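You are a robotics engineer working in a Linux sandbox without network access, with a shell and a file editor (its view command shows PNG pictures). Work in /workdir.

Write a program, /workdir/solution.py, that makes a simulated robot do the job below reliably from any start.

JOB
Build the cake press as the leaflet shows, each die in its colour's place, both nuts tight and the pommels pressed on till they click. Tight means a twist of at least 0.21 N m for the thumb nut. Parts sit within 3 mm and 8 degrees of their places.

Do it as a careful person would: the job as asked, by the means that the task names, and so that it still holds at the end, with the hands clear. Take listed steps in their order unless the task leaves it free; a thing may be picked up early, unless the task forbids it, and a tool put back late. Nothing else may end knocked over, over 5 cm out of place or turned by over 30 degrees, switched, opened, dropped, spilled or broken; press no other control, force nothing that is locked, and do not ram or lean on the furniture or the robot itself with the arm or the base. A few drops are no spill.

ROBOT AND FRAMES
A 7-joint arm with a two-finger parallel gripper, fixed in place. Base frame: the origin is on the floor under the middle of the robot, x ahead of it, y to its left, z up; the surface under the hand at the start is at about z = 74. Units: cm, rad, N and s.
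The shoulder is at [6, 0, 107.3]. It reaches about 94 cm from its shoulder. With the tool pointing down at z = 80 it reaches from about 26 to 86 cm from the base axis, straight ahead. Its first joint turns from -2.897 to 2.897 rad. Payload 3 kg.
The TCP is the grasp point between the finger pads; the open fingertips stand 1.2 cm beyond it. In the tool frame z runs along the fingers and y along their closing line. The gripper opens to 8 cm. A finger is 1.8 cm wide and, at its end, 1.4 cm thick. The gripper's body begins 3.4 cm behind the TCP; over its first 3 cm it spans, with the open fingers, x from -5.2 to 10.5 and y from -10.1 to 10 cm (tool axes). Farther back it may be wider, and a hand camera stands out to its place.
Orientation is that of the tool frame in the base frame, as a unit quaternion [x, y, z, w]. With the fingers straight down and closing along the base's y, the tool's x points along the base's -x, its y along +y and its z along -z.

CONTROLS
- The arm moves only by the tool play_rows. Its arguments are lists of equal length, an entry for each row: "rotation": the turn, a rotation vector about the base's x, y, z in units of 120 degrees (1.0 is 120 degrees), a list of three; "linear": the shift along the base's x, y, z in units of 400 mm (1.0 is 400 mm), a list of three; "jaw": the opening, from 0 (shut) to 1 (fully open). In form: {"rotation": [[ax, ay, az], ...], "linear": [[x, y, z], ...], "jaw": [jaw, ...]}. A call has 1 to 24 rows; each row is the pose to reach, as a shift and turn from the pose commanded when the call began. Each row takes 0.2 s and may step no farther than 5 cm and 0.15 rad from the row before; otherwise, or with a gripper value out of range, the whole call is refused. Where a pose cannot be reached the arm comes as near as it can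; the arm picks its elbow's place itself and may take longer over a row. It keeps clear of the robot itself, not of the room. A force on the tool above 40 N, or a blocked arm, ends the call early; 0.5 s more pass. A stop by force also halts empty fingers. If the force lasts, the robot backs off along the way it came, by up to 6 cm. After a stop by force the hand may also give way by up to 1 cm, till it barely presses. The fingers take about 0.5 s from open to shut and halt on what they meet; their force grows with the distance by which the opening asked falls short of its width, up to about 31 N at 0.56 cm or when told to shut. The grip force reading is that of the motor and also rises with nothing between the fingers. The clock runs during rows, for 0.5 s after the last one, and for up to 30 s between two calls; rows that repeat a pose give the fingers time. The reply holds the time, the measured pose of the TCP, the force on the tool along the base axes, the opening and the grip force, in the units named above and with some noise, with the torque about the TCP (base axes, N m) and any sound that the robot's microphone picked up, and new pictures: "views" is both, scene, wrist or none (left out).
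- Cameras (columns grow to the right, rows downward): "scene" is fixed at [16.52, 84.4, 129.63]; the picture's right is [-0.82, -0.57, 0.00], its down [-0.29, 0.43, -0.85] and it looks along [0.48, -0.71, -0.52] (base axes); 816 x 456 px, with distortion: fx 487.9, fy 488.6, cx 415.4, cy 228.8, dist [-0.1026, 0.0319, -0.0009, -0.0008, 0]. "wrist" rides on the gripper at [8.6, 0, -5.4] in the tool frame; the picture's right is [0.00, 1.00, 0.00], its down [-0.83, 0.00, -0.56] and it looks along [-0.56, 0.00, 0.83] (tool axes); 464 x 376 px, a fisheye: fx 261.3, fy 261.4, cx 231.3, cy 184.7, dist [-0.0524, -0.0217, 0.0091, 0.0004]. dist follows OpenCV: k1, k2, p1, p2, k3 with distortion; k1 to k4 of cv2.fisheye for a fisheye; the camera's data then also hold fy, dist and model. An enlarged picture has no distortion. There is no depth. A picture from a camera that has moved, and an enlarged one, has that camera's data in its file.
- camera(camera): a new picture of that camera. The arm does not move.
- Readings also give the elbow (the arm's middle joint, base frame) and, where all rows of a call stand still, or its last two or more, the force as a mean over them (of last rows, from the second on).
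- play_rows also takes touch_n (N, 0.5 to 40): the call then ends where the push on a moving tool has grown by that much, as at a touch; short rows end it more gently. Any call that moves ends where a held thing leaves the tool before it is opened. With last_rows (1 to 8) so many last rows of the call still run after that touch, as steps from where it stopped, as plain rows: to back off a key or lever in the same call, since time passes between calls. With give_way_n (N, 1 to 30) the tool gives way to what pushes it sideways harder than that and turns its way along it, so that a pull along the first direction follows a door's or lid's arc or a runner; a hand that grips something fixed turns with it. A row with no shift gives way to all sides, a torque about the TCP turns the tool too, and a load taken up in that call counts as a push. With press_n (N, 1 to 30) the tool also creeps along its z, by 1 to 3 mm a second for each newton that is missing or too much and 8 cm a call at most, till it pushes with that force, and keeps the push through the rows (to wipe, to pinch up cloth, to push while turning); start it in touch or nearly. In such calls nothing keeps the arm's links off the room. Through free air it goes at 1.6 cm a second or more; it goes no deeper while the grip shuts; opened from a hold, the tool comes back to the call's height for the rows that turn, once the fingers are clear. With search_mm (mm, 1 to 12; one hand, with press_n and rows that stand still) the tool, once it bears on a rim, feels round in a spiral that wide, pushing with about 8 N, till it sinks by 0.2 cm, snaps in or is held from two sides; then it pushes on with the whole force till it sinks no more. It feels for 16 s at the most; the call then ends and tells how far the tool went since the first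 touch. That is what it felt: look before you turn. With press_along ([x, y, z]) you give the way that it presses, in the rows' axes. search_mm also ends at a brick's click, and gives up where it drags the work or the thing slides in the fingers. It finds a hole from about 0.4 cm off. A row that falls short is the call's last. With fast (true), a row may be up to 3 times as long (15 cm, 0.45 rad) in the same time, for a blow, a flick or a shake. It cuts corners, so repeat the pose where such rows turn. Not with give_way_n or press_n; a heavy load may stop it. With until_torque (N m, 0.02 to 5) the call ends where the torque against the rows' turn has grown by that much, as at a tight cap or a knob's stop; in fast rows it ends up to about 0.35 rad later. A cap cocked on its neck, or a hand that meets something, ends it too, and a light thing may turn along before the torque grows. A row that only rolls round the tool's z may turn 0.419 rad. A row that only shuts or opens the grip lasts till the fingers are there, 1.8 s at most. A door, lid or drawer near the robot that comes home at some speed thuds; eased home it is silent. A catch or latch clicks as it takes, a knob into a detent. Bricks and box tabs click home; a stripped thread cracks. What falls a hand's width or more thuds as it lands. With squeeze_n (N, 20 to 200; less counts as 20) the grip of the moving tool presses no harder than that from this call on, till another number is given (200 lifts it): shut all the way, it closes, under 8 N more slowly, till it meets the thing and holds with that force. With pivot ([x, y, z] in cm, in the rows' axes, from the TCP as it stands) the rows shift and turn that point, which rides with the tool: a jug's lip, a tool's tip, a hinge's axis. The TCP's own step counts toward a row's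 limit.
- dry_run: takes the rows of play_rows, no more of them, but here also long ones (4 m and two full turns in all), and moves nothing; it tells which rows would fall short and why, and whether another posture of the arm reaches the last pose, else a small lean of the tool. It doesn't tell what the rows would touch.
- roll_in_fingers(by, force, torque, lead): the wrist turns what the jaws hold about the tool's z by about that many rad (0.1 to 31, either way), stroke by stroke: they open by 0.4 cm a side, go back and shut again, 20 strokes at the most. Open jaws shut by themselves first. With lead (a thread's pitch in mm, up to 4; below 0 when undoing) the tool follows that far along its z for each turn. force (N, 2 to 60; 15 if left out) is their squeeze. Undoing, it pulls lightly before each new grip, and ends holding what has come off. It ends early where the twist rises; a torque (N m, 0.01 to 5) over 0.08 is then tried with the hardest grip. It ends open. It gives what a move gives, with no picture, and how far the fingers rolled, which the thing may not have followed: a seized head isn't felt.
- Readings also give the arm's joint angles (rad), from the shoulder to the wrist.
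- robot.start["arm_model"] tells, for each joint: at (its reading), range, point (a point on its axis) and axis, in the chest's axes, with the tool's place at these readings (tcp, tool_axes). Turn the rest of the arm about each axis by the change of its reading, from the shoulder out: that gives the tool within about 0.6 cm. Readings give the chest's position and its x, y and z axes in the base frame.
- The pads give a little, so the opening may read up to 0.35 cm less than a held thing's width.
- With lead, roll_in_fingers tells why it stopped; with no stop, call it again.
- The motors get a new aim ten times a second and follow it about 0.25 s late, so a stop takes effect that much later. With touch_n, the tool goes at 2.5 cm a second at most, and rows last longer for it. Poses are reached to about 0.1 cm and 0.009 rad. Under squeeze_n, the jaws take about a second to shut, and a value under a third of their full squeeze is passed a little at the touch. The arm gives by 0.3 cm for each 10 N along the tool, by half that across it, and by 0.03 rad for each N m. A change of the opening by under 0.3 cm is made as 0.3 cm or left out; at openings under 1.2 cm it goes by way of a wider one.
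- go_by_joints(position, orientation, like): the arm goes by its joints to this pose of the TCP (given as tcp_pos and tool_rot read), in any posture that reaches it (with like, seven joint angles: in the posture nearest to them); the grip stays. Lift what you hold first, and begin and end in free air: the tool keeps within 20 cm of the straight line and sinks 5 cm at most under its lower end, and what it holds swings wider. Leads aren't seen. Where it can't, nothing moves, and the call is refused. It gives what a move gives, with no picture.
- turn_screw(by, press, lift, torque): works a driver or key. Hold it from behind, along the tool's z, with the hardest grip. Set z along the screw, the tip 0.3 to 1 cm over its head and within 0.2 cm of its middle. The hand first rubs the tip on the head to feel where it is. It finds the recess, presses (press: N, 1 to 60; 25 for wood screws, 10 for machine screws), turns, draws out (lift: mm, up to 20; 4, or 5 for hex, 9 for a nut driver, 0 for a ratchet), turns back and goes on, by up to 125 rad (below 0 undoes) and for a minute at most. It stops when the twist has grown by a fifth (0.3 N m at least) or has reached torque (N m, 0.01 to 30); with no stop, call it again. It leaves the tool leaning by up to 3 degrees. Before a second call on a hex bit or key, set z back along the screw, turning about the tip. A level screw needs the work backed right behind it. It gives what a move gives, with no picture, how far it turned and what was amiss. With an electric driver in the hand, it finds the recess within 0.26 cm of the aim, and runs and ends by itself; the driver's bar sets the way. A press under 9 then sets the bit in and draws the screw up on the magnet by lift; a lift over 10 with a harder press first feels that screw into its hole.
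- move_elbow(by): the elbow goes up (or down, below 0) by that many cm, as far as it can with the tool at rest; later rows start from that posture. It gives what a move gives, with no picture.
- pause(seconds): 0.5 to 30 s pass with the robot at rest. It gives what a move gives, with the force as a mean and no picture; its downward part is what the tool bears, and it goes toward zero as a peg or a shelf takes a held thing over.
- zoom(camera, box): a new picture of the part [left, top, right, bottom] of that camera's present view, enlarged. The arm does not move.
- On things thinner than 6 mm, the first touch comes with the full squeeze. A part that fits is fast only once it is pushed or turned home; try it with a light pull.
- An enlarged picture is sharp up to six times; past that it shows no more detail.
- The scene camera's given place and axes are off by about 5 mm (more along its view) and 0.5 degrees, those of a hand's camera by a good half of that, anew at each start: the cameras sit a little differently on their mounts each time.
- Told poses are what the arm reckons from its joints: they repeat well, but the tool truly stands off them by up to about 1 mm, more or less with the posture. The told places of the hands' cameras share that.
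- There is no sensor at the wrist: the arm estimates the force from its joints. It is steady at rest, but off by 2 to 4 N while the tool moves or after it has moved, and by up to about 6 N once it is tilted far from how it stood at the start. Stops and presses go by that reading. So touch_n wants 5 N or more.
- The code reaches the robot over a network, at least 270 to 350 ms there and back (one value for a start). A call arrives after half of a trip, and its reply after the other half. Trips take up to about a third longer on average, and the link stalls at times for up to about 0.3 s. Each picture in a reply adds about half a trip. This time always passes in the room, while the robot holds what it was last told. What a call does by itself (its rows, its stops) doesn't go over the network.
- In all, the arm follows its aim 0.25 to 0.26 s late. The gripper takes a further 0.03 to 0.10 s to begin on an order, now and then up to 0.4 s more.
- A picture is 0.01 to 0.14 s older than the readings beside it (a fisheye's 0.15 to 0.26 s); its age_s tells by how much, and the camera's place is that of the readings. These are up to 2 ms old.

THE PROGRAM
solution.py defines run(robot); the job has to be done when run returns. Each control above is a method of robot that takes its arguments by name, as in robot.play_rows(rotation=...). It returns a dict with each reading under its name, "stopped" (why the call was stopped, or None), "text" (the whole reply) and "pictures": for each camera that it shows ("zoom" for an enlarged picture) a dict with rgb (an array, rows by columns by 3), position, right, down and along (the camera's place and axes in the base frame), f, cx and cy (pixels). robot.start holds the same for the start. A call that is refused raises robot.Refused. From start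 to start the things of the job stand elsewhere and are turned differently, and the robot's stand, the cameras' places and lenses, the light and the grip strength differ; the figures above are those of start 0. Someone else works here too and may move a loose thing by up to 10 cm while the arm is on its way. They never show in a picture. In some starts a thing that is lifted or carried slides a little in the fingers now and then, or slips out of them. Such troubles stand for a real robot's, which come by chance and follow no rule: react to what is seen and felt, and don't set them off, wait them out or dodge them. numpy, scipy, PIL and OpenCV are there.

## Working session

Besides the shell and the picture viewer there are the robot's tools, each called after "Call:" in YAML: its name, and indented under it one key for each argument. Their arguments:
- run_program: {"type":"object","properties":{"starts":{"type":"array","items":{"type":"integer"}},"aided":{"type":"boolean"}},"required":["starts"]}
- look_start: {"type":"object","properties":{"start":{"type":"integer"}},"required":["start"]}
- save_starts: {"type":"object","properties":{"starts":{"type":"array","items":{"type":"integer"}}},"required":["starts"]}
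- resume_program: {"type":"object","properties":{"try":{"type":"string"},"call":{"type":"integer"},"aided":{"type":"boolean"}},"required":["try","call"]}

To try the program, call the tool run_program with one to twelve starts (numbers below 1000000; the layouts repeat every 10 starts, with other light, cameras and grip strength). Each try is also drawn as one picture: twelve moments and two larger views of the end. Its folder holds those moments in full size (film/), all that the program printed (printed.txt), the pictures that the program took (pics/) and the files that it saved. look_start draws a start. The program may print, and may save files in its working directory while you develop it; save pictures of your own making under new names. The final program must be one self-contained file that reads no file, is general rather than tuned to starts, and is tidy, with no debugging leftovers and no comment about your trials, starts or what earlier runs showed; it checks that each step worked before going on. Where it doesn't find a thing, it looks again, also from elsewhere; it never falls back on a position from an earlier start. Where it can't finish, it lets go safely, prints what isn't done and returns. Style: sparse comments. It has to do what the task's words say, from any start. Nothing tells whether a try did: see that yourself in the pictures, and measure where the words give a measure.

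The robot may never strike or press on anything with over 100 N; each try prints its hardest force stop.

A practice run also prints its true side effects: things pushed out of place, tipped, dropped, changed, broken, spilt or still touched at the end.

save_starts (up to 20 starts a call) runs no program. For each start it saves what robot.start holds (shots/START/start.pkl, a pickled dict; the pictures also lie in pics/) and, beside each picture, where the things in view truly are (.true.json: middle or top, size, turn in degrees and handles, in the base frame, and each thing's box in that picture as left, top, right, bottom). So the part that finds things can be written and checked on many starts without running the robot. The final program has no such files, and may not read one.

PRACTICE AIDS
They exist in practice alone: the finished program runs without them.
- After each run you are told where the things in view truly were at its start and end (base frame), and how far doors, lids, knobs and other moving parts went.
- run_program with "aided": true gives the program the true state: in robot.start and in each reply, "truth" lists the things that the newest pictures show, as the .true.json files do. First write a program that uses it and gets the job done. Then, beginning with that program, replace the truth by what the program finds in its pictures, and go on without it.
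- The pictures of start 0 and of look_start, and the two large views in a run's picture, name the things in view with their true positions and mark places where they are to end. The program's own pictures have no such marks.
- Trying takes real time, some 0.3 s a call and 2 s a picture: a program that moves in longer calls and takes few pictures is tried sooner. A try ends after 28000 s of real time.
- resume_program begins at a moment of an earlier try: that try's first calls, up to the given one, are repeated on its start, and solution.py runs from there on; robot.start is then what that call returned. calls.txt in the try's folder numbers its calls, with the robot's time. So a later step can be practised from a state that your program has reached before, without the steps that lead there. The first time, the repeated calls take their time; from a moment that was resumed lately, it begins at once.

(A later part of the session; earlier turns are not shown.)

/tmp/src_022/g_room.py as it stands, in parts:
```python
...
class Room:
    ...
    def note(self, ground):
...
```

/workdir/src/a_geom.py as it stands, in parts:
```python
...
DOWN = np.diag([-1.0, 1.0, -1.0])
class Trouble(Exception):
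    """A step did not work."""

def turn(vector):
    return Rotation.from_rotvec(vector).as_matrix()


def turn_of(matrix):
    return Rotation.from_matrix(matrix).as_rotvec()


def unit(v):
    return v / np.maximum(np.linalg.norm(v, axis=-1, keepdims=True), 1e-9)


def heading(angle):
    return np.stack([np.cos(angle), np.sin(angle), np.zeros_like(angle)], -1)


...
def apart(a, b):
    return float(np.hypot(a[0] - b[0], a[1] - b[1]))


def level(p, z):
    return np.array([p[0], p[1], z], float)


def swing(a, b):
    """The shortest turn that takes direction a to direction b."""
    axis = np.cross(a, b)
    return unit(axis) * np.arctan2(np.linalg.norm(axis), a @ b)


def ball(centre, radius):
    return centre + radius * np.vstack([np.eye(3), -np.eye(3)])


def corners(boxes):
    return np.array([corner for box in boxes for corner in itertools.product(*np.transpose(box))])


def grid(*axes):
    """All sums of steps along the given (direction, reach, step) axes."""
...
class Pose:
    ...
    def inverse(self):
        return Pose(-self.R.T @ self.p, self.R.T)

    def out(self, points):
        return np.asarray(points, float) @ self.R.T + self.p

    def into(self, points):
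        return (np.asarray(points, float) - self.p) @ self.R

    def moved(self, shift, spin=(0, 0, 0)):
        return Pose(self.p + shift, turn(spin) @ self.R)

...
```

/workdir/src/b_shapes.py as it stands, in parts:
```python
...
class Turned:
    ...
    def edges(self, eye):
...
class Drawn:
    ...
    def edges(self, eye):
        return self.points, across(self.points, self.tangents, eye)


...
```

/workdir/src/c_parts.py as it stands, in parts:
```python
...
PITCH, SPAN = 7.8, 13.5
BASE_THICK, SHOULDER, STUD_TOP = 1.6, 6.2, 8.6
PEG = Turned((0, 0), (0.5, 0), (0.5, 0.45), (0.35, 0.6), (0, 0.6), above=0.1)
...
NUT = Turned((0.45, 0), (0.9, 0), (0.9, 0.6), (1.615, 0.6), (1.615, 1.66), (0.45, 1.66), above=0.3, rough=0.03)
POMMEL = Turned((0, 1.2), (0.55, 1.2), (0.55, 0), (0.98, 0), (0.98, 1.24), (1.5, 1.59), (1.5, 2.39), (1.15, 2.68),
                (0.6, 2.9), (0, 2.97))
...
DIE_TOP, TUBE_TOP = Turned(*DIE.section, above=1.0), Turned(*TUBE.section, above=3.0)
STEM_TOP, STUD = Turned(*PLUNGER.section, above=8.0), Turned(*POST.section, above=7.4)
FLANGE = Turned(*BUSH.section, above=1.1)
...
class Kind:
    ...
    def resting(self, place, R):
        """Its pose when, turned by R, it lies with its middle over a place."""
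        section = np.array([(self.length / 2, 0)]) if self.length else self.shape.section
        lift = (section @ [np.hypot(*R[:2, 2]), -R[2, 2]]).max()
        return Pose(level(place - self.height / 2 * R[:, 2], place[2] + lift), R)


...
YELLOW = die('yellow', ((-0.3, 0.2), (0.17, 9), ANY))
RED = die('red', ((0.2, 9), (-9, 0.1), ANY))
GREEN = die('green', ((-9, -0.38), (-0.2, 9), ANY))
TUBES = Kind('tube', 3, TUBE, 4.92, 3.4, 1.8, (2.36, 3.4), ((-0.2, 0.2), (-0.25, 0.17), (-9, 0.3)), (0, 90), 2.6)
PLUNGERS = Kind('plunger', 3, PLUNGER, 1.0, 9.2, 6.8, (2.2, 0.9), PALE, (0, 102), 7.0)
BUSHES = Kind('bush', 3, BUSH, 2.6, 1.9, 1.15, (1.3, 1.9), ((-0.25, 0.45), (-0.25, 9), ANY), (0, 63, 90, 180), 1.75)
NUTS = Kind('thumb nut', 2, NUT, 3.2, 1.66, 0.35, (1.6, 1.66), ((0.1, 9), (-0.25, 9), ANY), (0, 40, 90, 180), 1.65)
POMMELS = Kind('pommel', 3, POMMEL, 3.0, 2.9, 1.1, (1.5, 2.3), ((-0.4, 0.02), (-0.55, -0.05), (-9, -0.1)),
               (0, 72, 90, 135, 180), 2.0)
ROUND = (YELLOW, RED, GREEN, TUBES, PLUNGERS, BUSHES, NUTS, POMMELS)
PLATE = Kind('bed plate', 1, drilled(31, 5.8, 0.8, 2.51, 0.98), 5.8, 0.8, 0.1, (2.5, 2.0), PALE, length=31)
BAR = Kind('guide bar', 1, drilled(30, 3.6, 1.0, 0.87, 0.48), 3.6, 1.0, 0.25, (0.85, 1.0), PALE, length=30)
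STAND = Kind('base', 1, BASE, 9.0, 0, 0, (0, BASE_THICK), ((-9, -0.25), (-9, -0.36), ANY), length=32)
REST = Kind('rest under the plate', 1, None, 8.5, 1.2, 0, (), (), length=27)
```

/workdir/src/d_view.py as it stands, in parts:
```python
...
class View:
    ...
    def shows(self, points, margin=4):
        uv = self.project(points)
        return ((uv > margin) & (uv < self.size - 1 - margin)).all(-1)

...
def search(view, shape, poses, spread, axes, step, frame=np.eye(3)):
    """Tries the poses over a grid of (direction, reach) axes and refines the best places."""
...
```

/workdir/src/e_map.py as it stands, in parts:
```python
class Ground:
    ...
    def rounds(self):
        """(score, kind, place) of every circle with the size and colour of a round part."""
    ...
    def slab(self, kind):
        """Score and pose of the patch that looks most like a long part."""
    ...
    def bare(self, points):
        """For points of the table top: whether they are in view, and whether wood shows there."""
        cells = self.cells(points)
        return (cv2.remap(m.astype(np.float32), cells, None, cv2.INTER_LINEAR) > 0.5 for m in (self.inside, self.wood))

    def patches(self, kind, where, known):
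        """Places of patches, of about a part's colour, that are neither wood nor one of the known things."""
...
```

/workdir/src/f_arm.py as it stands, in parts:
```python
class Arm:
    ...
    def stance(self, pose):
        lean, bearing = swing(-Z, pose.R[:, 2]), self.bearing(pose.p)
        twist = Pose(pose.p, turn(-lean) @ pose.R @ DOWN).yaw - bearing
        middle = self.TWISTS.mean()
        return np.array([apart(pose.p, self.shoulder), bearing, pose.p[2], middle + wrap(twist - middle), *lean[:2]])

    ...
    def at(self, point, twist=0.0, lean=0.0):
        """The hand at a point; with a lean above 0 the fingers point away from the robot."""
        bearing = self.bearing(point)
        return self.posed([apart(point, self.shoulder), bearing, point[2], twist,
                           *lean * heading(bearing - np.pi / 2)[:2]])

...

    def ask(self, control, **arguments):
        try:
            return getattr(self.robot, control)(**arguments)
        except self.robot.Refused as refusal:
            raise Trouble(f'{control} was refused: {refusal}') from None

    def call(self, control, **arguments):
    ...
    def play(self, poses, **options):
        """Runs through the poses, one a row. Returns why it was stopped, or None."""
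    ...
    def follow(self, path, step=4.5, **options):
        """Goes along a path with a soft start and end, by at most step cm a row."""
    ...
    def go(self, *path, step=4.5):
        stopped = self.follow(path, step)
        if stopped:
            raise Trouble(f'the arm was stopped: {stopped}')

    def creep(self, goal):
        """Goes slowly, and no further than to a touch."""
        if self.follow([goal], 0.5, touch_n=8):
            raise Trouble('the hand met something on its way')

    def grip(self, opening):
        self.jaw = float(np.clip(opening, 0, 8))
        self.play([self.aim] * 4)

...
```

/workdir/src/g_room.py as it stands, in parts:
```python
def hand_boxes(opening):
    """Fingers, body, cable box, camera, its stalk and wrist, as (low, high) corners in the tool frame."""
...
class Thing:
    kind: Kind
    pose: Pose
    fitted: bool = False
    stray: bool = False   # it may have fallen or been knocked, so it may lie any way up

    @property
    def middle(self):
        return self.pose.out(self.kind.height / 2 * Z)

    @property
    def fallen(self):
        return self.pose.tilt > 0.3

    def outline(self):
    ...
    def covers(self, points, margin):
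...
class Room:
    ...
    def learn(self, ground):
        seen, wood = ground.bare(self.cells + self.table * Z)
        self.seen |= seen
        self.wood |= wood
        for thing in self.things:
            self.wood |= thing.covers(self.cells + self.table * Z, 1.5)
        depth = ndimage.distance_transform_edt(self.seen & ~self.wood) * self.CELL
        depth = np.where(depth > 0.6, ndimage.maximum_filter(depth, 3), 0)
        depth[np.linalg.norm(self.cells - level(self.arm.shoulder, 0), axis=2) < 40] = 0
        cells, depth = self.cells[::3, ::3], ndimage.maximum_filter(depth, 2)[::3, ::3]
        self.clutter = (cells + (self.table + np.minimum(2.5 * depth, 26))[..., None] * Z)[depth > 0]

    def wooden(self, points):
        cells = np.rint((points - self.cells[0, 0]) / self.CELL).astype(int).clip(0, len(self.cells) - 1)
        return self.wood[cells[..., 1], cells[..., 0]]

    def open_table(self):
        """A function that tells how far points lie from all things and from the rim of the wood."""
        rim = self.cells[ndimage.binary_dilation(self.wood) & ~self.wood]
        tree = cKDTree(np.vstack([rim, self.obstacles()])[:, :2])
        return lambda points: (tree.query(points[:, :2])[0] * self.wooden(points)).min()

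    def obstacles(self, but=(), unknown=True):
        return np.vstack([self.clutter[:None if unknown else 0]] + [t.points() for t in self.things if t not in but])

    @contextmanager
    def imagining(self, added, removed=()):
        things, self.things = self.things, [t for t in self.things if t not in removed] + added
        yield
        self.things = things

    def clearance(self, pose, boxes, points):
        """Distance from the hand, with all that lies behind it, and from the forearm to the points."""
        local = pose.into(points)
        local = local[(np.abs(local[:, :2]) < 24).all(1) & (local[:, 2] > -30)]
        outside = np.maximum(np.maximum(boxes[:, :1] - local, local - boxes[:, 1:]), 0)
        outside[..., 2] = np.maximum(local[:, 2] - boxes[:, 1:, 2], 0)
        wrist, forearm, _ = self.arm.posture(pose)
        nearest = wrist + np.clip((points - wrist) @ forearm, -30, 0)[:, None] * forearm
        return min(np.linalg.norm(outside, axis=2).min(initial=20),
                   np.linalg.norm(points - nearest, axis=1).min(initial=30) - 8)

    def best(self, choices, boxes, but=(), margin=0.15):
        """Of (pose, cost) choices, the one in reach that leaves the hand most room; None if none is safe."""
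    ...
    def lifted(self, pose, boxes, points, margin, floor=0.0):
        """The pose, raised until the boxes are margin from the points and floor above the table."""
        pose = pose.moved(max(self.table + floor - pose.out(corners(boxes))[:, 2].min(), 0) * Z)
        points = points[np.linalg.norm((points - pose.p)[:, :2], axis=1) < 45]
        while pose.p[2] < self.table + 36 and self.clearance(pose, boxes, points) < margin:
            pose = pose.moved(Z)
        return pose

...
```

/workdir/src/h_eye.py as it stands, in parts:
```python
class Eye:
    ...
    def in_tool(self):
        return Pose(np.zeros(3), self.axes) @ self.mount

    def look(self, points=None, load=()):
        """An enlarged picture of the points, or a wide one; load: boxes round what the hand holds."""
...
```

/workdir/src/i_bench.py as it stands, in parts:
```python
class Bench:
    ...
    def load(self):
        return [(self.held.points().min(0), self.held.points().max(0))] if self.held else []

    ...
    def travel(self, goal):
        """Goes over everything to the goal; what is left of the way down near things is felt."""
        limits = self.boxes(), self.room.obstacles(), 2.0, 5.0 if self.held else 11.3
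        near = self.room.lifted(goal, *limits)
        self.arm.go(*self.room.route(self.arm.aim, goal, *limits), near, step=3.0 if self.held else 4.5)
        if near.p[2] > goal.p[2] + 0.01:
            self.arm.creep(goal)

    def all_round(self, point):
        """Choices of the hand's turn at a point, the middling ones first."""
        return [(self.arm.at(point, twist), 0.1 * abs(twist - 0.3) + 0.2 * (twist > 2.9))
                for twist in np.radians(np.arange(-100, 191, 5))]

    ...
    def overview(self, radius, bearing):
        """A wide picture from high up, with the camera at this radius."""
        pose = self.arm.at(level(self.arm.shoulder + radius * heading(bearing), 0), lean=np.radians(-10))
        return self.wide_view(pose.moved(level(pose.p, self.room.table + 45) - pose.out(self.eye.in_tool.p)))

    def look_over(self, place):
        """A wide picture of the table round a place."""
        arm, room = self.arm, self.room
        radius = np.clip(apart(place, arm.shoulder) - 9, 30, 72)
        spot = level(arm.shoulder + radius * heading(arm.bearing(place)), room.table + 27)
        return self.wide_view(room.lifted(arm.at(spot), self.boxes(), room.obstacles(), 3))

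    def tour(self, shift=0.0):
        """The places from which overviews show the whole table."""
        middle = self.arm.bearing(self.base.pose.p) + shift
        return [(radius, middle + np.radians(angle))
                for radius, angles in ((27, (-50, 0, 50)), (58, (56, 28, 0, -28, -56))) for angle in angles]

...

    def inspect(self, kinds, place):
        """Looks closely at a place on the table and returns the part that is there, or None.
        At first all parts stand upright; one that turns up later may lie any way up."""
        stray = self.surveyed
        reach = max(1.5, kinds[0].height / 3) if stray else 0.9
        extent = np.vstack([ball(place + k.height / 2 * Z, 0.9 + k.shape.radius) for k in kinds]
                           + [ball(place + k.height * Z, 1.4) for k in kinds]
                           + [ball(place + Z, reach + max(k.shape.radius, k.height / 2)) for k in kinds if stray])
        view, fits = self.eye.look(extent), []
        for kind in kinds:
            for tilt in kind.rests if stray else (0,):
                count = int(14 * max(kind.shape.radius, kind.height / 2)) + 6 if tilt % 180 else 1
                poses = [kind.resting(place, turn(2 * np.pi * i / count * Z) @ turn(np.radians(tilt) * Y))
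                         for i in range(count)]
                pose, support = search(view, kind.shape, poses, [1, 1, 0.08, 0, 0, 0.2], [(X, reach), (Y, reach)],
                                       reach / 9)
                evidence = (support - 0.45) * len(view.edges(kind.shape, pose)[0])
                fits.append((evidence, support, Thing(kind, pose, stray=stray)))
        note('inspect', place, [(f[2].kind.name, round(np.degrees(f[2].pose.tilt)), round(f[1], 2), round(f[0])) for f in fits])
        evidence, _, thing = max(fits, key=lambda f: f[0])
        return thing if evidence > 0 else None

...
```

```bash
cd /workdir; cat > dev/ed.py <<'E'
def edit(p,*pairs):
    p='/workdir/'+p; s=open(p).read()
    for a,b in pairs:
        assert s.count(a)==1,(p,a,s.count(a))
        s=s.replace(a,b)
    open(p,'w').write(s)
E
python - <<'E'
exec(open('dev/ed.py').read())
edit('src/g_room.py',
("""    stray: bool = False ""","""    stray: bool = False """),
("""so it may lie any way up
""","""so it may lie any way up
    support: float = 1.0
"""),
("""        seen, wood = ground.bare(self.cells + self.table * Z)
        self.seen |= seen
        self.wood |= wood
        for thing in self.things:
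            self.wood |= thing.covers(self.cells + self.table * Z, 1.5)
        depth = ndimage.distance_transform_edt(self.seen & ~self.wood) * self.CELL
""","""        seen, wood = ground.bare(self.cells + self.table * Z)
        self.seen |= seen
        self.wood |= wood
        known = np.any([self.under(thing) for thing in self.things], 0)
        depth = ndimage.distance_transform_edt(self.seen & ~self.wood & ~known) * self.CELL
"""),
("""    def wooden(self, points):""","""    def under(self, thing):
        return thing.covers(self.cells + self.table * Z, 1.5)

    def enter(self, thing):
        if thing and not any(np.linalg.norm(thing.middle - other.middle) < 1.5 for other in self.things):
            self.things.append(thing)

    def strike(self, thing):
        self.things.remove(thing)
        self.wood |= self.under(thing)

    def loose(self, kind):
        return [thing for thing in self.things if thing.kind is kind and not thing.fitted]

    def lacks(self, kind):
        return sum(thing.kind is kind for thing in self.things) < kind.count

    def wooden(self, points):"""))
s=open('src/i_bench.py').read()
s=s[:s.index("    def inspect(self")]+'''    def inspect(self, kinds, place, least=0.45):
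        """Looks closely at a place on the table and returns the part that is there, or None.
        At first all parts stand upright; one that turns up later may lie any way up."""
        stray = self.surveyed
        reach = max(1.5, kinds[0].height / 3) if stray else 0.9
        extent = np.vstack([ball(place + k.height / 2 * Z, 0.9 + k.shape.radius) for k in kinds]
                           + [ball(place + k.height * Z, 1.4) for k in kinds]
                           + [ball(place + Z, reach + max(k.shape.radius, k.height / 2)) for k in kinds if stray])
        view, fits = self.eye.look(extent), []
        for kind in kinds:
            for tilt in kind.rests if stray else (0,):
                count = int(14 * max(kind.shape.radius, kind.height / 2)) + 6 if tilt % 180 else 1
                poses = [kind.resting(place, turn(2 * np.pi * i / count * Z) @ turn(np.radians(tilt) * Y))
                         for i in range(count)]
                pose, support = search(view, kind.shape, poses, [1, 1, 0.08, 0, 0, 0.2 * (count > 1)],
                                       [(X, reach), (Y, reach)], reach / 9)
                evidence = (support - 0.45) * len(view.edges(kind.shape, pose)[0])
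                fits.append((evidence, Thing(kind, pose, stray=stray, support=support)))
        note('inspect', place, [(t.kind.name, round(np.degrees(t.pose.tilt)), round(t.support, 2), round(e)) for e, t in fits])
        _, thing = max(fits, key=lambda f: f[0])
        return thing if thing.support > least else None

    def take_stock(self, ground):
        """Brings the room up to date with a wide picture."""
        room, sightings, tried = self.room, ground.rounds(), []
        for kind in filter(room.lacks, (PLATE, BAR)):
            score, pose = ground.slab(kind)
            room.things += [Thing(kind, pose)] * (score > 0.72)
        for thing in [t for t in room.things if self.surveyed and t.kind in ROUND and not t.fitted and not t.stray]:
            there = any(kind is thing.kind and apart(place, thing.pose.p) < 1 for _, kind, place in sightings)
            if not there and ground.view.shows(thing.points(), 12).all():
                room.strike(thing)
                room.enter(self.inspect([thing.kind], thing.pose.p))
        for score, _, place in sightings:
            if score < 0.52 or any(t.covers(place, 0.3) for t in room.things) or any(apart(place, p) < 2 for p in tried):
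                continue
            tried.append(place)
            kinds = list(dict.fromkeys(k for s, k, p in sightings if apart(p, place) < 1.2 and s > score - 0.15))
            if not self.surveyed or room.wooden(place):
                room.enter(self.inspect(kinds, place))
            elif any(map(room.lacks, kinds)):
                room.enter(self.inspect(kinds, place, 0.7))
        for kind in filter(room.lacks, ROUND if self.surveyed else ()):
            for place in ground.patches(kind, room.wooden(ground.points), room.things):
                if room.lacks(kind):
                    room.enter(self.inspect([kind], place, 0.5))
        room.learn(ground)

    def survey(self):
        """Looks over the whole table, a second time if a part is lacking, and keeps the best finds of each kind."""
        room = self.room
        for shift in (0, 0.25):
            for stop in self.tour(shift) if any(map(room.lacks, (*ROUND, PLATE, BAR))) else ():
                self.take_stock(self.overview(*stop))
        for kind in ROUND:
            for thing in sorted(room.loose(kind), key=lambda t: -t.support)[kind.count:]:
                note('pruned', kind.name, thing.pose.p, thing.support)
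                room.things.remove(thing)
        self.surveyed = True
'''
open('src/i_bench.py','w').write(s)
E
cat > src/j_handle.py <<'E'


class Handler(Bench):
    """Picks parts up, stands them upright and sets them down."""
    # How far the hand can lean next to the table, with its camera or with its cable box downward.
    LEANS = {1: np.radians(29), -1: np.radians(49)}

    def refind(self, thing):
        """Looks over the place where a part was last seen, and returns it as it lies now."""
        room, place = self.room, level(thing.middle, self.room.table)
        ground = self.look_over(place)
        if thing.kind.length or thing.stray:
            room.strike(thing)
        if thing.stray:
            room.enter(self.inspect([thing.kind], place))
        self.take_stock(ground)
        if not room.loose(thing.kind):
            raise Trouble(f'the {thing.kind.name} is no longer where it was seen')
        return min(room.loose(thing.kind), key=lambda t: apart(t.middle, place))

    def hunt(self, kind):
        """Looks over the table, the nearest places first, until a loose part of this kind shows."""
        arm = self.arm
        here = arm.pose.out(self.eye.in_tool.p) - arm.shoulder
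        for stop in sorted(self.tour() + self.tour(0.25), key=lambda s: apart((s[0] + 10) * heading(s[1]), here)):
            self.take_stock(self.overview(*stop))
            if self.room.loose(kind):
                return
        raise Trouble(f'no {kind.name} was found')

    def gape(self, kind):
        return min(kind.width + (2.2 if kind is PLUNGERS else 1.5), 8)

    def standing_grasps(self, thing):
        """Sets of (pose, cost) choices: upright first, then leaning more and more."""
        kind, arm = thing.kind, self.arm
        point = thing.pose.p + (kind.tips + 1.2) * Z
        if kind.length:
            twists = thing.pose.yaw - arm.bearing(point) + np.pi * np.arange(-2, 3)
            for lean in (0, 0.06, -0.06):
                yield [(arm.at(point, twist, lean), 0.1 * abs(twist - 0.3)) for twist in twists if -2 < twist < 3.5]
            return
        upright = self.all_round(point)
        yield upright
        for lean in np.radians([8, 15, 22, 30, 37, 44]):
            height = max(kind.tips + 0.9, 0.2 + 1.2 * np.cos(lean) + 0.9 * np.sin(lean))
            yield [(Pose(thing.pose.p + height * Z, hand.R @ turn(side * lean * Y)), cost)
                   for hand, cost in upright for side in (1, -1)]

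    def fallen_grasps(self, thing):
        """Choices that lean toward the part's top end, so that the hand can turn it upright."""
        tilt, axis, choices = thing.pose.tilt, thing.pose.R[:, 2], []
        waist = thing.pose.out(thing.kind.waist * Z)
        bearings = np.radians(np.arange(0, 360, 15)) if tilt > 2.9 else [np.arctan2(axis[1], axis[0])]
        for bearing, (side, most) in itertools.product(bearings, self.LEANS.items()):
            wanted = most * min(tilt / sum(self.LEANS.values()), 1)
            for lean in np.linspace(0, wanted, 7):
                R = turn((bearing + np.pi * (side > 0)) * Z) @ DOWN @ turn(-side * lean * Y)
                height = max(waist[2], self.room.table + 0.15 + 1.2 * np.cos(lean) + 0.9 * np.sin(lean))
                choices.append((Pose(level(waist, height), R), 12 * (wanted - lean)))
        yield choices

    def grasp_for(self, thing, margin=0.15):
        boxes = hand_boxes(self.gape(thing.kind))
        sets = self.fallen_grasps(thing) if thing.fallen else self.standing_grasps(thing)
        return next(filter(None, (self.room.best(choices, boxes, [thing], margin) for choices in sets)), None)

    def sight(self, thing, reach):
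        """Fits a part that lies on the table in a close picture."""
        kind, pose, axes = thing.kind, thing.pose, [(X, reach), (Y, reach)]
        view = self.eye.look(np.vstack([thing.points() + shift for shift in ball(0 * Z, reach + 0.3)]))
        if not kind.length:
            lying = 0.3 < pose.tilt < 2.9
            return search(view, kind.shape, pose.spun(0.3 * lying, 0.1),
                          [1, 1, 0.02 if thing.fallen else 0.1, 0, 0, 0.2 * lying], axes, 0.07)
        found = search(view, kind.shape, pose.spun(0.048, 0.012), [1, 1, 0.1, 0, 0, 0.04], axes, 0.12)
        if found[1] < 0.7:
            # After a fall it may lie higher or lower, or with one end on something.
            poses = [spun for rise in grid((Z, 1.2, 0.6)) for tipped in pose.moved(rise).spun(0.06, 0.03, pose.R[:, 1])
                     for spun in tipped.spun(0.06, 0.02)]
            found = max(found, search(view, kind.shape, poses, [1, 1, 0.5, 0.04, 0.04, 0.04], axes, 0.2),
                        key=lambda f: f[1])
        return found

    def retreat(self, thing, hand):
        """How far the hand has to draw back for the fingertips to be clear of a part."""
        if hand.R[2, 2] > -0.9 or thing.fallen:
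            return 3.0
        return thing.kind.height - thing.kind.tips

    def pick(self, thing):
        arm, room, kind = self.arm, self.room, thing.kind
        arm.jaw = self.gape(kind)
        for rise, reach in ((9, 1.3), (1.2, 0.5)) if kind.length else ((1.2, 0.9),):
            grasp = self.grasp_for(thing)
            if not grasp:
                raise Trouble(f'the hand cannot get at the {kind.name}')
            back = Pose(-(self.retreat(thing, grasp) + rise) * Z)
            with arm.trying(grasp):
                self.travel(grasp @ back)
            pose, support = self.sight(thing, reach)
            note('sight', kind.name, support, pose.p - thing.pose.p, np.degrees(turn_of(pose.R @ thing.pose.R.T)), np.degrees(arm.stance(grasp)[3:]))
            if support < 0.5:
                thing.stray = not kind.length
                raise Trouble(f'the {kind.name} is no longer where it was seen')
            grasp, thing.pose = pose @ thing.pose.inverse() @ grasp, pose
        with arm.trying(grasp):
            arm.go(grasp @ back, step=1)
            arm.creep(grasp)
        arm.grip(0)
        note('grip', arm.opening, arm.reading['grasp_force'])
        if not -0.4 < arm.opening - kind.width < 0.2:
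            thing.stray = not kind.length
            arm.grip(self.gape(kind))
            raise Trouble(f'the grasp missed the {kind.name}')
        inside = arm.pose.inverse() @ thing.pose
        self.held, arm.loaded = Thing(kind, inside.moved(-inside.out(kind.waist * Z)[1] * Y), stray=thing.stray), True
        room.strike(thing)
        if kind is PLATE and room.lacks(REST) and thing.pose.p[2] > room.table + 0.6:
            room.things.append(Thing(REST, thing.pose.moved(-REST.height * Z)))
        arm.creep(grasp.moved(1.5 * Z))
        self.check_hold()

    def check_hold(self, strict=True):
        """Measures how the part sits in the fingers."""
        held, kind, hand = self.held, self.held.kind, self.arm.pose
        points, (x, y, z) = held.points(), hand.R.T
        view = self.eye.look(hand.out(np.vstack([points + shift for shift in ball(0 * Z, 0.5)])))
        spread = [0.3, 0.1, 0.3, 0.01, 0.06, 0.02 * bool(kind.length)]
        pose, support = search(view, kind.shape, [hand @ held.pose], spread, [(x, 0.5), (z, 0.5)], 0.06, hand.R)
        if support < 0.65:
            poses = [tipped @ held.pose for tipped in hand.spun(0.5, 0.04 if kind.length else 0.1, y)]
            slid = search(view, kind.shape, poses, spread, [(x, 1.5), (z, 1.5)], 0.1, hand.R)
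            pose, support = slid if slid[1] > support + 0.08 else (pose, support)
        inside = hand.inverse() @ pose
        note('hold', kind.name, support, inside.p, inside.p - held.pose.p, np.degrees(turn_of(inside.R @ held.pose.R.T)), self.arm.opening)
        if support > 0.4 and self.arm.opening > kind.width - 0.5:
            held.pose = inside
        elif strict:
            raise Trouble(f'the {kind.name} does not sit right in the fingers')

    def holds_well(self):
        """Whether the part stands in line with the fingers and about where they took it."""
        pose, kind = self.held.pose, self.held.kind
        x, _, z = pose.into(0 * Z)
        return pose.R[2, 2] < -0.998 and abs(x) < 0.8 and -0.3 < z - kind.tips - 1.2 < 0.6

    def holding(self, pose):
        """The hand's pose that puts the held part at this pose."""
        return pose @ self.held.pose.inverse()

    def let_go(self, fitted):
        arm, held = self.arm, self.held
        thing = Thing(held.kind, arm.pose @ held.pose, fitted)
        self.held, arm.loaded = None, False
        self.room.things.append(thing)
        arm.grip(min(arm.opening + 1.2, 8))
        arm.creep(arm.aim @ Pose(-(self.retreat(thing, arm.aim) + 0.8) * Z))
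        return thing

    def ways_down(self):
        """The held part's turn as it can be set down, and as it will then come to rest; the most upright first."""
        held, kind, hand = self.held, self.held.kind, self.arm.pose
        upright = turn(np.arctan2(-hand.R[0, 1], hand.R[1, 1]) * Z) @ DOWN
        hull, ways = corners(hand_boxes(self.arm.opening)), []
        for lean in np.radians(np.arange(-75, 75.1, 0.5)):
            pose = kind.resting(0 * Z, upright @ turn(lean * Y) @ held.pose.R)
            rest = min(np.radians(kind.rests), key=lambda tilt: abs(tilt - pose.tilt))
            if abs(pose.tilt - rest) < 0.28 and self.holding(pose).out(hull)[:, 2].min() > 0.1:
                side = unit(np.cross(Z, pose.R[:, 2]))
                ways.append((rest, abs(pose.tilt - rest), pose.R, turn((rest - pose.tilt) * side) @ pose.R))
        ways.sort(key=lambda way: way[:2])
        return [way[2:] for _, same in itertools.groupby(ways, lambda way: way[0]) for way in list(same)[:36:9]]

    def place_for(self, R, settled):
        """A free place for the held part, turned by R, from which the hand can take it well in its turn."""
        arm, room, kind = self.arm, self.room, self.held.kind
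        here, free, choices = level((arm.pose @ self.held.pose).p, room.table), room.open_table(), []
        outline = self.held.outline()[::3] @ R.T if kind.length else np.zeros((1, 3))
        plain = self.holding(Pose(here, R)).R[2, 2] < -0.99 and settled[2, 2] > 0.99
        spins = (0, -0.2, 0.2, -0.5, 0.5) if kind.length else (0,) if plain else np.arange(-5, 7) * np.pi / 6
        for place in here + grid((X, 45, 1.5), (Y, 45, 1.5)):
            for spin in spins if 33 < apart(place, arm.shoulder) < 75 else ():
                spun = turn((arm.bearing(place) - arm.bearing(here) + spin) * Z)
                gap = free(place + outline @ spun.T) - (0 if kind.length else kind.shape.radius)
                if gap > 1.5:
                    choices.append((0.1 * apart(place, here) + abs(spin) / 2 - min(gap, 5 if plain else 11), place, spun))
        choices = sorted(choices, key=lambda choice: choice[0])
        boxes = hand_boxes(self.gape(kind))
        with room.imagining(self.press_before(kind)):
            for margin in (1.5, 0.3):
                usable = ((place, spun) for _, place, spun in choices[:2000]
                          if room.best([(self.holding(kind.resting(place, spun @ R)), 0)], boxes, margin=margin))
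                for place, spun in itertools.islice(usable, 80):
                    thing = Thing(kind, kind.resting(place, spun @ settled))
                    choices_then = next(self.fallen_grasps(thing) if thing.fallen else self.standing_grasps(thing))
                    if room.best([choice for choice in choices_then if choice[1] < 1], boxes, margin=margin):
                        return kind.resting(place, spun @ R), thing
        return None

    def press_before(self, kind):
        return []

    def park(self):
        """Sets the held part down on a free place, as nearly upright as the hand can turn it."""
        arm, room = self.arm, self.room
        found = next(filter(None, (self.place_for(*way) for way in self.ways_down())), None)
        if not found:
            raise Trouble(f'there is no free place for the {self.held.kind.name}')
        pose, settled = found
        settled.stray = not settled.kind.length and (self.held.stray or pose.tilt > 0.1)
        hand = self.holding(pose)
        note('park', pose.p, np.degrees(pose.tilt), np.degrees(settled.pose.tilt), np.degrees(arm.stance(hand)[3:]))
        with arm.trying(hand):
            self.travel(hand.moved(1.5 * Z))
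        self.check_hold(strict=False)
        arm.follow([hand.moved(-2.4 * Z)], 0.16, touch_n=5)
        note('set down', (arm.pose @ self.held.pose).p - pose.p, arm.reading['stopped'], arm.reading['joint angles'])
        thing = self.let_go(False)
        thing.pose, thing.stray = settled.pose.moved(level(thing.pose.p - pose.p, 0)), settled.stray
        return thing

    def clear_way(self, thing):
        """Moves the nearest loose part aside if that is what keeps the hand from this one."""
        others = [t for t in self.room.things if t is not thing and not t.fitted and t.kind not in (STAND, REST)]
        for other in sorted(others, key=lambda t: apart(t.middle, thing.middle))[:4]:
            if self.grasp_for(other):
                self.pick(self.refind(other))
                self.park()
                return
        raise Trouble(f'the hand cannot get at the {thing.kind.name}')

    def fetch(self, kind):
        """Ends with a part of this kind held well."""
        for _ in range(8):
            if not self.room.loose(kind):
                self.hunt(kind)
            thing = self.refind(min(self.room.loose(kind), key=lambda t: (
                not self.grasp_for(t), t.fallen, apart(t.middle, self.base.pose.p))))
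            if not self.grasp_for(thing):
                self.clear_way(thing)
                continue
            self.pick(thing)
            if self.holds_well():
                return
            self.park()
        raise Trouble(f'the {kind.name} could not be stood upright')
E
python - <<'E'
exec(open('dev/ed.py').read())
edit('src/f_arm.py',("""    def ask(self, control""","""    @contextmanager
    def trying(self, goal):
        \"\"\"A pose on the way to which the arm is stopped is not chosen again.\"\"\"
        try:
            yield
        except Stopped:
            self.shunned.append(goal)
            raise

    def ask(self, control"""),
("raise Trouble(f'the arm was stopped: {stopped}')","raise Stopped(f'the arm was stopped: {stopped}')"),
("raise Trouble('the hand met something on its way')","raise Stopped('the hand met something on its way')"))
edit('src/a_geom.py',('''def turn(vector):''','''class Stopped(Trouble):
    """The arm did not get where it was sent."""


def turn(vector):'''))
E
cat > src/k_job.py <<'E'


@dataclass
class Step:
    """One part going on; heights are those of its underside over the base's top."""
    kind: Kind
    along: float
    seat: float
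    rims: tuple             # heights at which it has to enter something, the first one first
    top: object             # what shows of it when it sits
    target: object = STUD   # what shows of its seat
    target_at: float = 0.0
    tap: float = 0.0        # the opening at which the fingertips can press on it

    @property
    def entry(self):
        return self.rims[0]


def leaflet():
    stations, stem_top = (0, -PITCH, PITCH), RED.height + PLUNGERS.height
    bar_top = SHOULDER + BAR.height
    return [Step(PLATE, 0, 0, (STUD_TOP, SHOULDER), PLATE.shape),
            *(Step(kind, x, 0, (PLATE.height, PEG.height), DIE_TOP, PEG)
              for kind, x in zip((RED, YELLOW, GREEN), stations)),
            *(Step(TUBES, x, 0, (RED.height, PLATE.height), TUBE_TOP, DIE_TOP, tap=3.4) for x in stations),
            *(Step(PLUNGERS, x, RED.height, (TUBES.height,), STEM_TOP, TUBE_TOP) for x in stations),
            Step(BAR, 0, SHOULDER, (stem_top, STUD_TOP), BAR.shape),
            *(Step(BUSHES, x, bar_top - 1.04, (stem_top, bar_top), FLANGE, STEM_TOP, RED.height, 1.4) for x in stations),
            *(Step(NUTS, x, bar_top, (STUD_TOP,), NUT) for x in (-SPAN, SPAN)),
            *(Step(POMMELS, x, stem_top - 1.2, (stem_top,), POMMEL, STEM_TOP, RED.height) for x in stations)]


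class Builder(Handler):
    """Puts the press together."""
    TWIST, LEAD = 0.32, 1.25

    def __init__(self, robot):
        super().__init__(robot)
        self.mislaid = None

    def seat_of(self, step):
        return self.base.pose @ Pose(np.array([step.along, 0, step.seat]))

    def press_before(self, kind):
        """The press as it will stand when the last part of this kind is fetched."""
        steps = leaflet()
        last = max(i for i, step in enumerate(steps) if step.kind is kind)
        return [Thing(step.kind, self.seat_of(step), True) for step in steps[:last]]

    def make_room(self):
        """Moves the parts aside that the growing press would keep the hand from."""
        room, kinds = self.room, list(dict.fromkeys(step.kind for step in leaflet()))
        for i, kind in enumerate(kinds):
            for thing in room.loose(kind):
                gone = [t for earlier in kinds[:i] for t in room.loose(earlier)]
                with room.imagining(self.press_before(kind), gone):
                    hemmed_in = not self.grasp_for(thing, 0.8)
                if hemmed_in and thing in room.things and self.grasp_for(thing):
                    note('make room', kind.name, thing.pose.p)
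                    self.pick(self.refind(thing))
                    self.park()

    def at_seat(self, step, hands, opening):
        """Of the hand's poses at a seat, the one that leaves it most room."""
        seat, twists = self.seat_of(step), [self.arm.stance(hand)[3] for hand in hands]
        hand = self.room.best([(h, 0.1 * abs(t - 0.3) + 0.2 * (t > 2.9)) for h, t in zip(hands, twists)],
                              hand_boxes(opening), [t for t in self.room.things if t.fitted and t.covers(seat.p, 0)])
        if not hand:
            raise Trouble(f'the hand has no room to fit the {step.kind.name}')
        return hand

    def turns(self, step, pose):
        spins = (0, 180) if step.kind.length else range(0, 360, 5)
        return [pose.moved(0, np.radians(spin) * Z) for spin in spins]

    def aim(self, step):
        """Measures, from just beside it, where the held part has to go."""
        kind, base, arm = step.kind, self.base.pose, self.arm
        hands = [self.holding(pose) for pose in self.turns(step, self.seat_of(step))]
        hand = self.at_seat(step, hands, min(kind.width + 1.2, 8))
        seat, along, (x, y, _) = hand @ self.held.pose, step.along, hand.R.T
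        aside = -4.5 * x
        if kind.length:
            along, aside = SPAN * np.sign(x @ base.R[:, 0]), 9 * x + 6 * y * np.sign(y @ (arm.shoulder - hand.p))
        hand = hand.moved(aside + (step.entry - step.seat + 2.5) * Z)
        self.travel(self.room.lifted(hand, self.boxes(), self.room.obstacles(unknown=False), 2.0))
        target = base @ Pose(np.array([along, 0, step.target_at]))
        centre = level(target.p, base.p[2] + (STUD_TOP if kind.length else step.entry))
        view = self.eye.look(ball(centre, min(step.target.radius, kind.width / 2) + 0.9), self.load())
        pose, support = search(view, step.target, [target], [0.5, 0.5, 0.05, 0, 0, 0], [(X, 0.45), (Y, 0.45)], 0.04)
        note('target', kind.name, support, base.R.T @ (pose.p - target.p), np.degrees(arm.stance(hand)[3]))
        if support < 0.4 or (kind.length and apart(pose.p, target.p) > 0.25):
            raise Trouble(f'the seat of the {kind.name} is not as expected')
        return seat if kind.length else seat.moved(pose.p - target.p)

    def height(self):
        return (self.arm.pose @ self.held.pose).p[2] - self.base.pose.p[2]

    def at_height(self, pose, height):
        """The hand's pose that holds the part straight over this pose, at a height above the base."""
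        return self.holding(Pose(level(pose.p, self.base.pose.p[2] + height), pose.R))

    def on_rim(self, step):
        return any(-0.25 < self.height() - rim < 0.2 for rim in step.rims)

    def bear_down(self, goal, force):
        """Goes down to the goal and on, until the hand pushes with this force."""
        arm = self.arm
        goal = goal.moved(-(0.4 + 0.06 * force) * Z)
        return arm.follow([goal], max(0.12, arm.aim.gap(goal)[0] / 23.5), touch_n=force)

    def lower(self, step, seat):
        """Threads the held part onto its seat and pushes it home; tells whether it has gone in."""
        arm, centre = self.arm, Pose(self.seat_of(step).p, seat.R)
        self.travel(self.at_height(seat, step.entry + 1.0))
        self.check_hold()
        if not self.holds_well():
            raise Trouble(f'the {step.kind.name} has slid in the fingers')
        arm.go(self.at_height(seat, step.entry + 0.35), step=0.4)
        path = [self.at_height(seat, step.entry - 0.3)]
        if step.kind is BUSHES:
            # The stem has some play: the bush draws it into the middle of the bar's hole.
            seat = centre
            path += [self.at_height(seat, step.rims[1] + 0.6)]
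        if step.entry - step.seat > 3:
            path += [self.at_height(seat, max(step.seat + 1, step.rims[1] + 0.4))]
        if not arm.follow(path, 0.14, touch_n=6):
            self.bear_down(self.holding(seat), 6)
        note('lowered', step.kind.name, self.height() - step.seat, (arm.pose @ self.held.pose).p - seat.p, arm.reading['wrist_force'])
        for _ in step.rims:
            if self.on_rim(step):
                arm.play([arm.aim] * 3, press_n=12, search_mm=2.5)
                note('searched', self.height() - step.seat, (arm.pose @ self.held.pose).p - seat.p, arm.reading['stopped'])
        if step.kind is not NUTS and step.seat + 0.12 < self.height() < step.entry - 0.1:
            self.bear_down(self.at_height(arm.pose @ self.held.pose, step.seat), 24)
            note('pushed', self.height() - step.seat, (arm.pose @ self.held.pose).p - seat.p, arm.sounds)
            if self.height() < step.seat + 0.3:
                arm.go(arm.aim.moved(level(self.holding(centre).p - arm.aim.p, 0.05)), step=0.1)
        if step.seat - 0.4 < self.height() < step.rims[-1] - 0.25:
            return True
        arm.creep(arm.aim.moved((step.entry + 1.0 - self.height()) * Z))
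        return False

    def seen_on_seat(self, step, thing):
        """Looks at a part that was put on, and returns by how much it stands proud."""
        seat = Pose(self.seat_of(step).p, thing.pose.R)
        rise = min(step.entry - step.seat, 2.0)
        points = Thing(step.kind, seat).points()
        points = points[points[:, 2] > seat.p[2] + step.kind.height - 2]
        view = self.eye.look(np.vstack([points + shift for shift in ball(rise / 2 * Z, 0.3 + rise / 2)]))
        pose, support = search(view, step.top, [seat.moved((rise / 2 - 0.1) * Z)], [0.1, 0.1, 0.3, 0, 0, 0.01],
                               [(X, 0.16), (Y, 0.16), (Z, rise / 2 + 0.2)], 0.08)
        note('seated', step.kind.name, support, self.base.pose.R.T @ (pose.p - seat.p))
        if support < 0.45 or apart(pose.p, seat.p) > 0.4:
            self.room.things.remove(thing)
            self.mislaid = seat.p
            raise Trouble(f'the {step.kind.name} is not on its seat')
        thing.pose = pose
        return pose.p[2] - seat.p[2]

    def hover(self, step, point, opening):
        """Brings the fingertips over a point of the press, and returns the pose in which they touch it."""
        arm, hand = self.arm, Pose(point + 1.2 * Z, self.base.pose.R @ DOWN)
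        hand = self.at_seat(step, self.turns(step, hand), opening)
        arm.jaw = opening
        self.travel(hand.moved(Z))
        return hand

    def tap(self, step, thing, force):
        """Presses on a part with the fingertips; returns by how much it then stands proud."""
        point = thing.pose.out([PITCH / 2 * bool(step.kind.length), 0, step.kind.height])
        hand = self.hover(step, point, step.tap)
        self.bear_down(hand.moved((self.seat_of(step).p[2] - thing.pose.p[2]) * Z), force)
        note('tapped', self.arm.pose.p - hand.p, self.arm.sounds)
        self.arm.go(hand.moved(0.8 * Z), step=0.5)
        self.arm.grip(min(step.kind.width + 1.2, 8))
        return self.seen_on_seat(step, thing)

    def screw(self, step, thing):
        """Runs a nut down its stud until it bears on the bar with the wanted twist."""
        arm, by = self.arm, 25
        for _ in range(8):
            grasp = Pose(level(self.seat_of(step).p, thing.pose.p[2] + NUTS.tips + 1.2),
                         turn(swing(arm.aim.R[:, 2], -Z)) @ arm.aim.R)
            arm.creep(Pose(level(grasp.p, arm.aim.p[2]), grasp.R))
            arm.creep(grasp)
            stopped = arm.call('roll_in_fingers', by=by, force=15, torque=self.TWIST, lead=np.copysign(self.LEAD, by))
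            note('rolled', arm.reading['fingers rolled'], stopped, arm.reading['ft_torque'], arm.sounds)
            arm.grip(NUTS.width + 1.2)
            proud, tight = self.seen_on_seat(step, thing), 'torque asked' in str(stopped)
            if tight and proud < 0.2:
                arm.creep(arm.aim.moved(2.5 * Z))
                return
            by = -7 if tight and by > 0 else 25
        raise Trouble('the thumb nut did not come tight')

    def finish(self, step, thing):
        """Checks a part that is on its seat, and does what it still takes to make it fast."""
        proud = self.seen_on_seat(step, thing)
        if step.kind is NUTS:
            return self.screw(step, thing)
        for force in (30, 38):
            if proud > 0.15 or (step.kind is POMMELS and 'snap' not in self.arm.sounds):
                proud = self.tap(step, thing, force)
        if proud > 0.25:
            self.pick(thing)
            raise Trouble(f'the {step.kind.name} did not go home')

    def on_seat(self, step):
        return next((t for t in self.room.things
                     if t.kind is step.kind and t.fitted and apart(t.pose.p, self.seat_of(step).p) < 2), None)

    def fit_part(self, step):
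        seat = self.seat_of(step)
        if not self.on_seat(step) and self.mislaid is not None and apart(self.mislaid, seat.p) < 6:
            self.room.things.append(Thing(step.kind, seat, True))
        thing = self.on_seat(step)
        if thing:
            self.hover(step, seat.p + (min(step.entry - step.seat, 2) + step.kind.height) * Z, min(step.kind.width + 1.2, 8))
        else:
            self.fetch(step.kind)
            self.arm.sounds = ''
            if not any(self.lower(step, self.aim(step)) for _ in range(2)):
                raise Trouble(f'the {step.kind.name} did not go onto its seat')
            thing = self.let_go(True)
        self.finish(step, thing)
E
```

```text
(no output)
```

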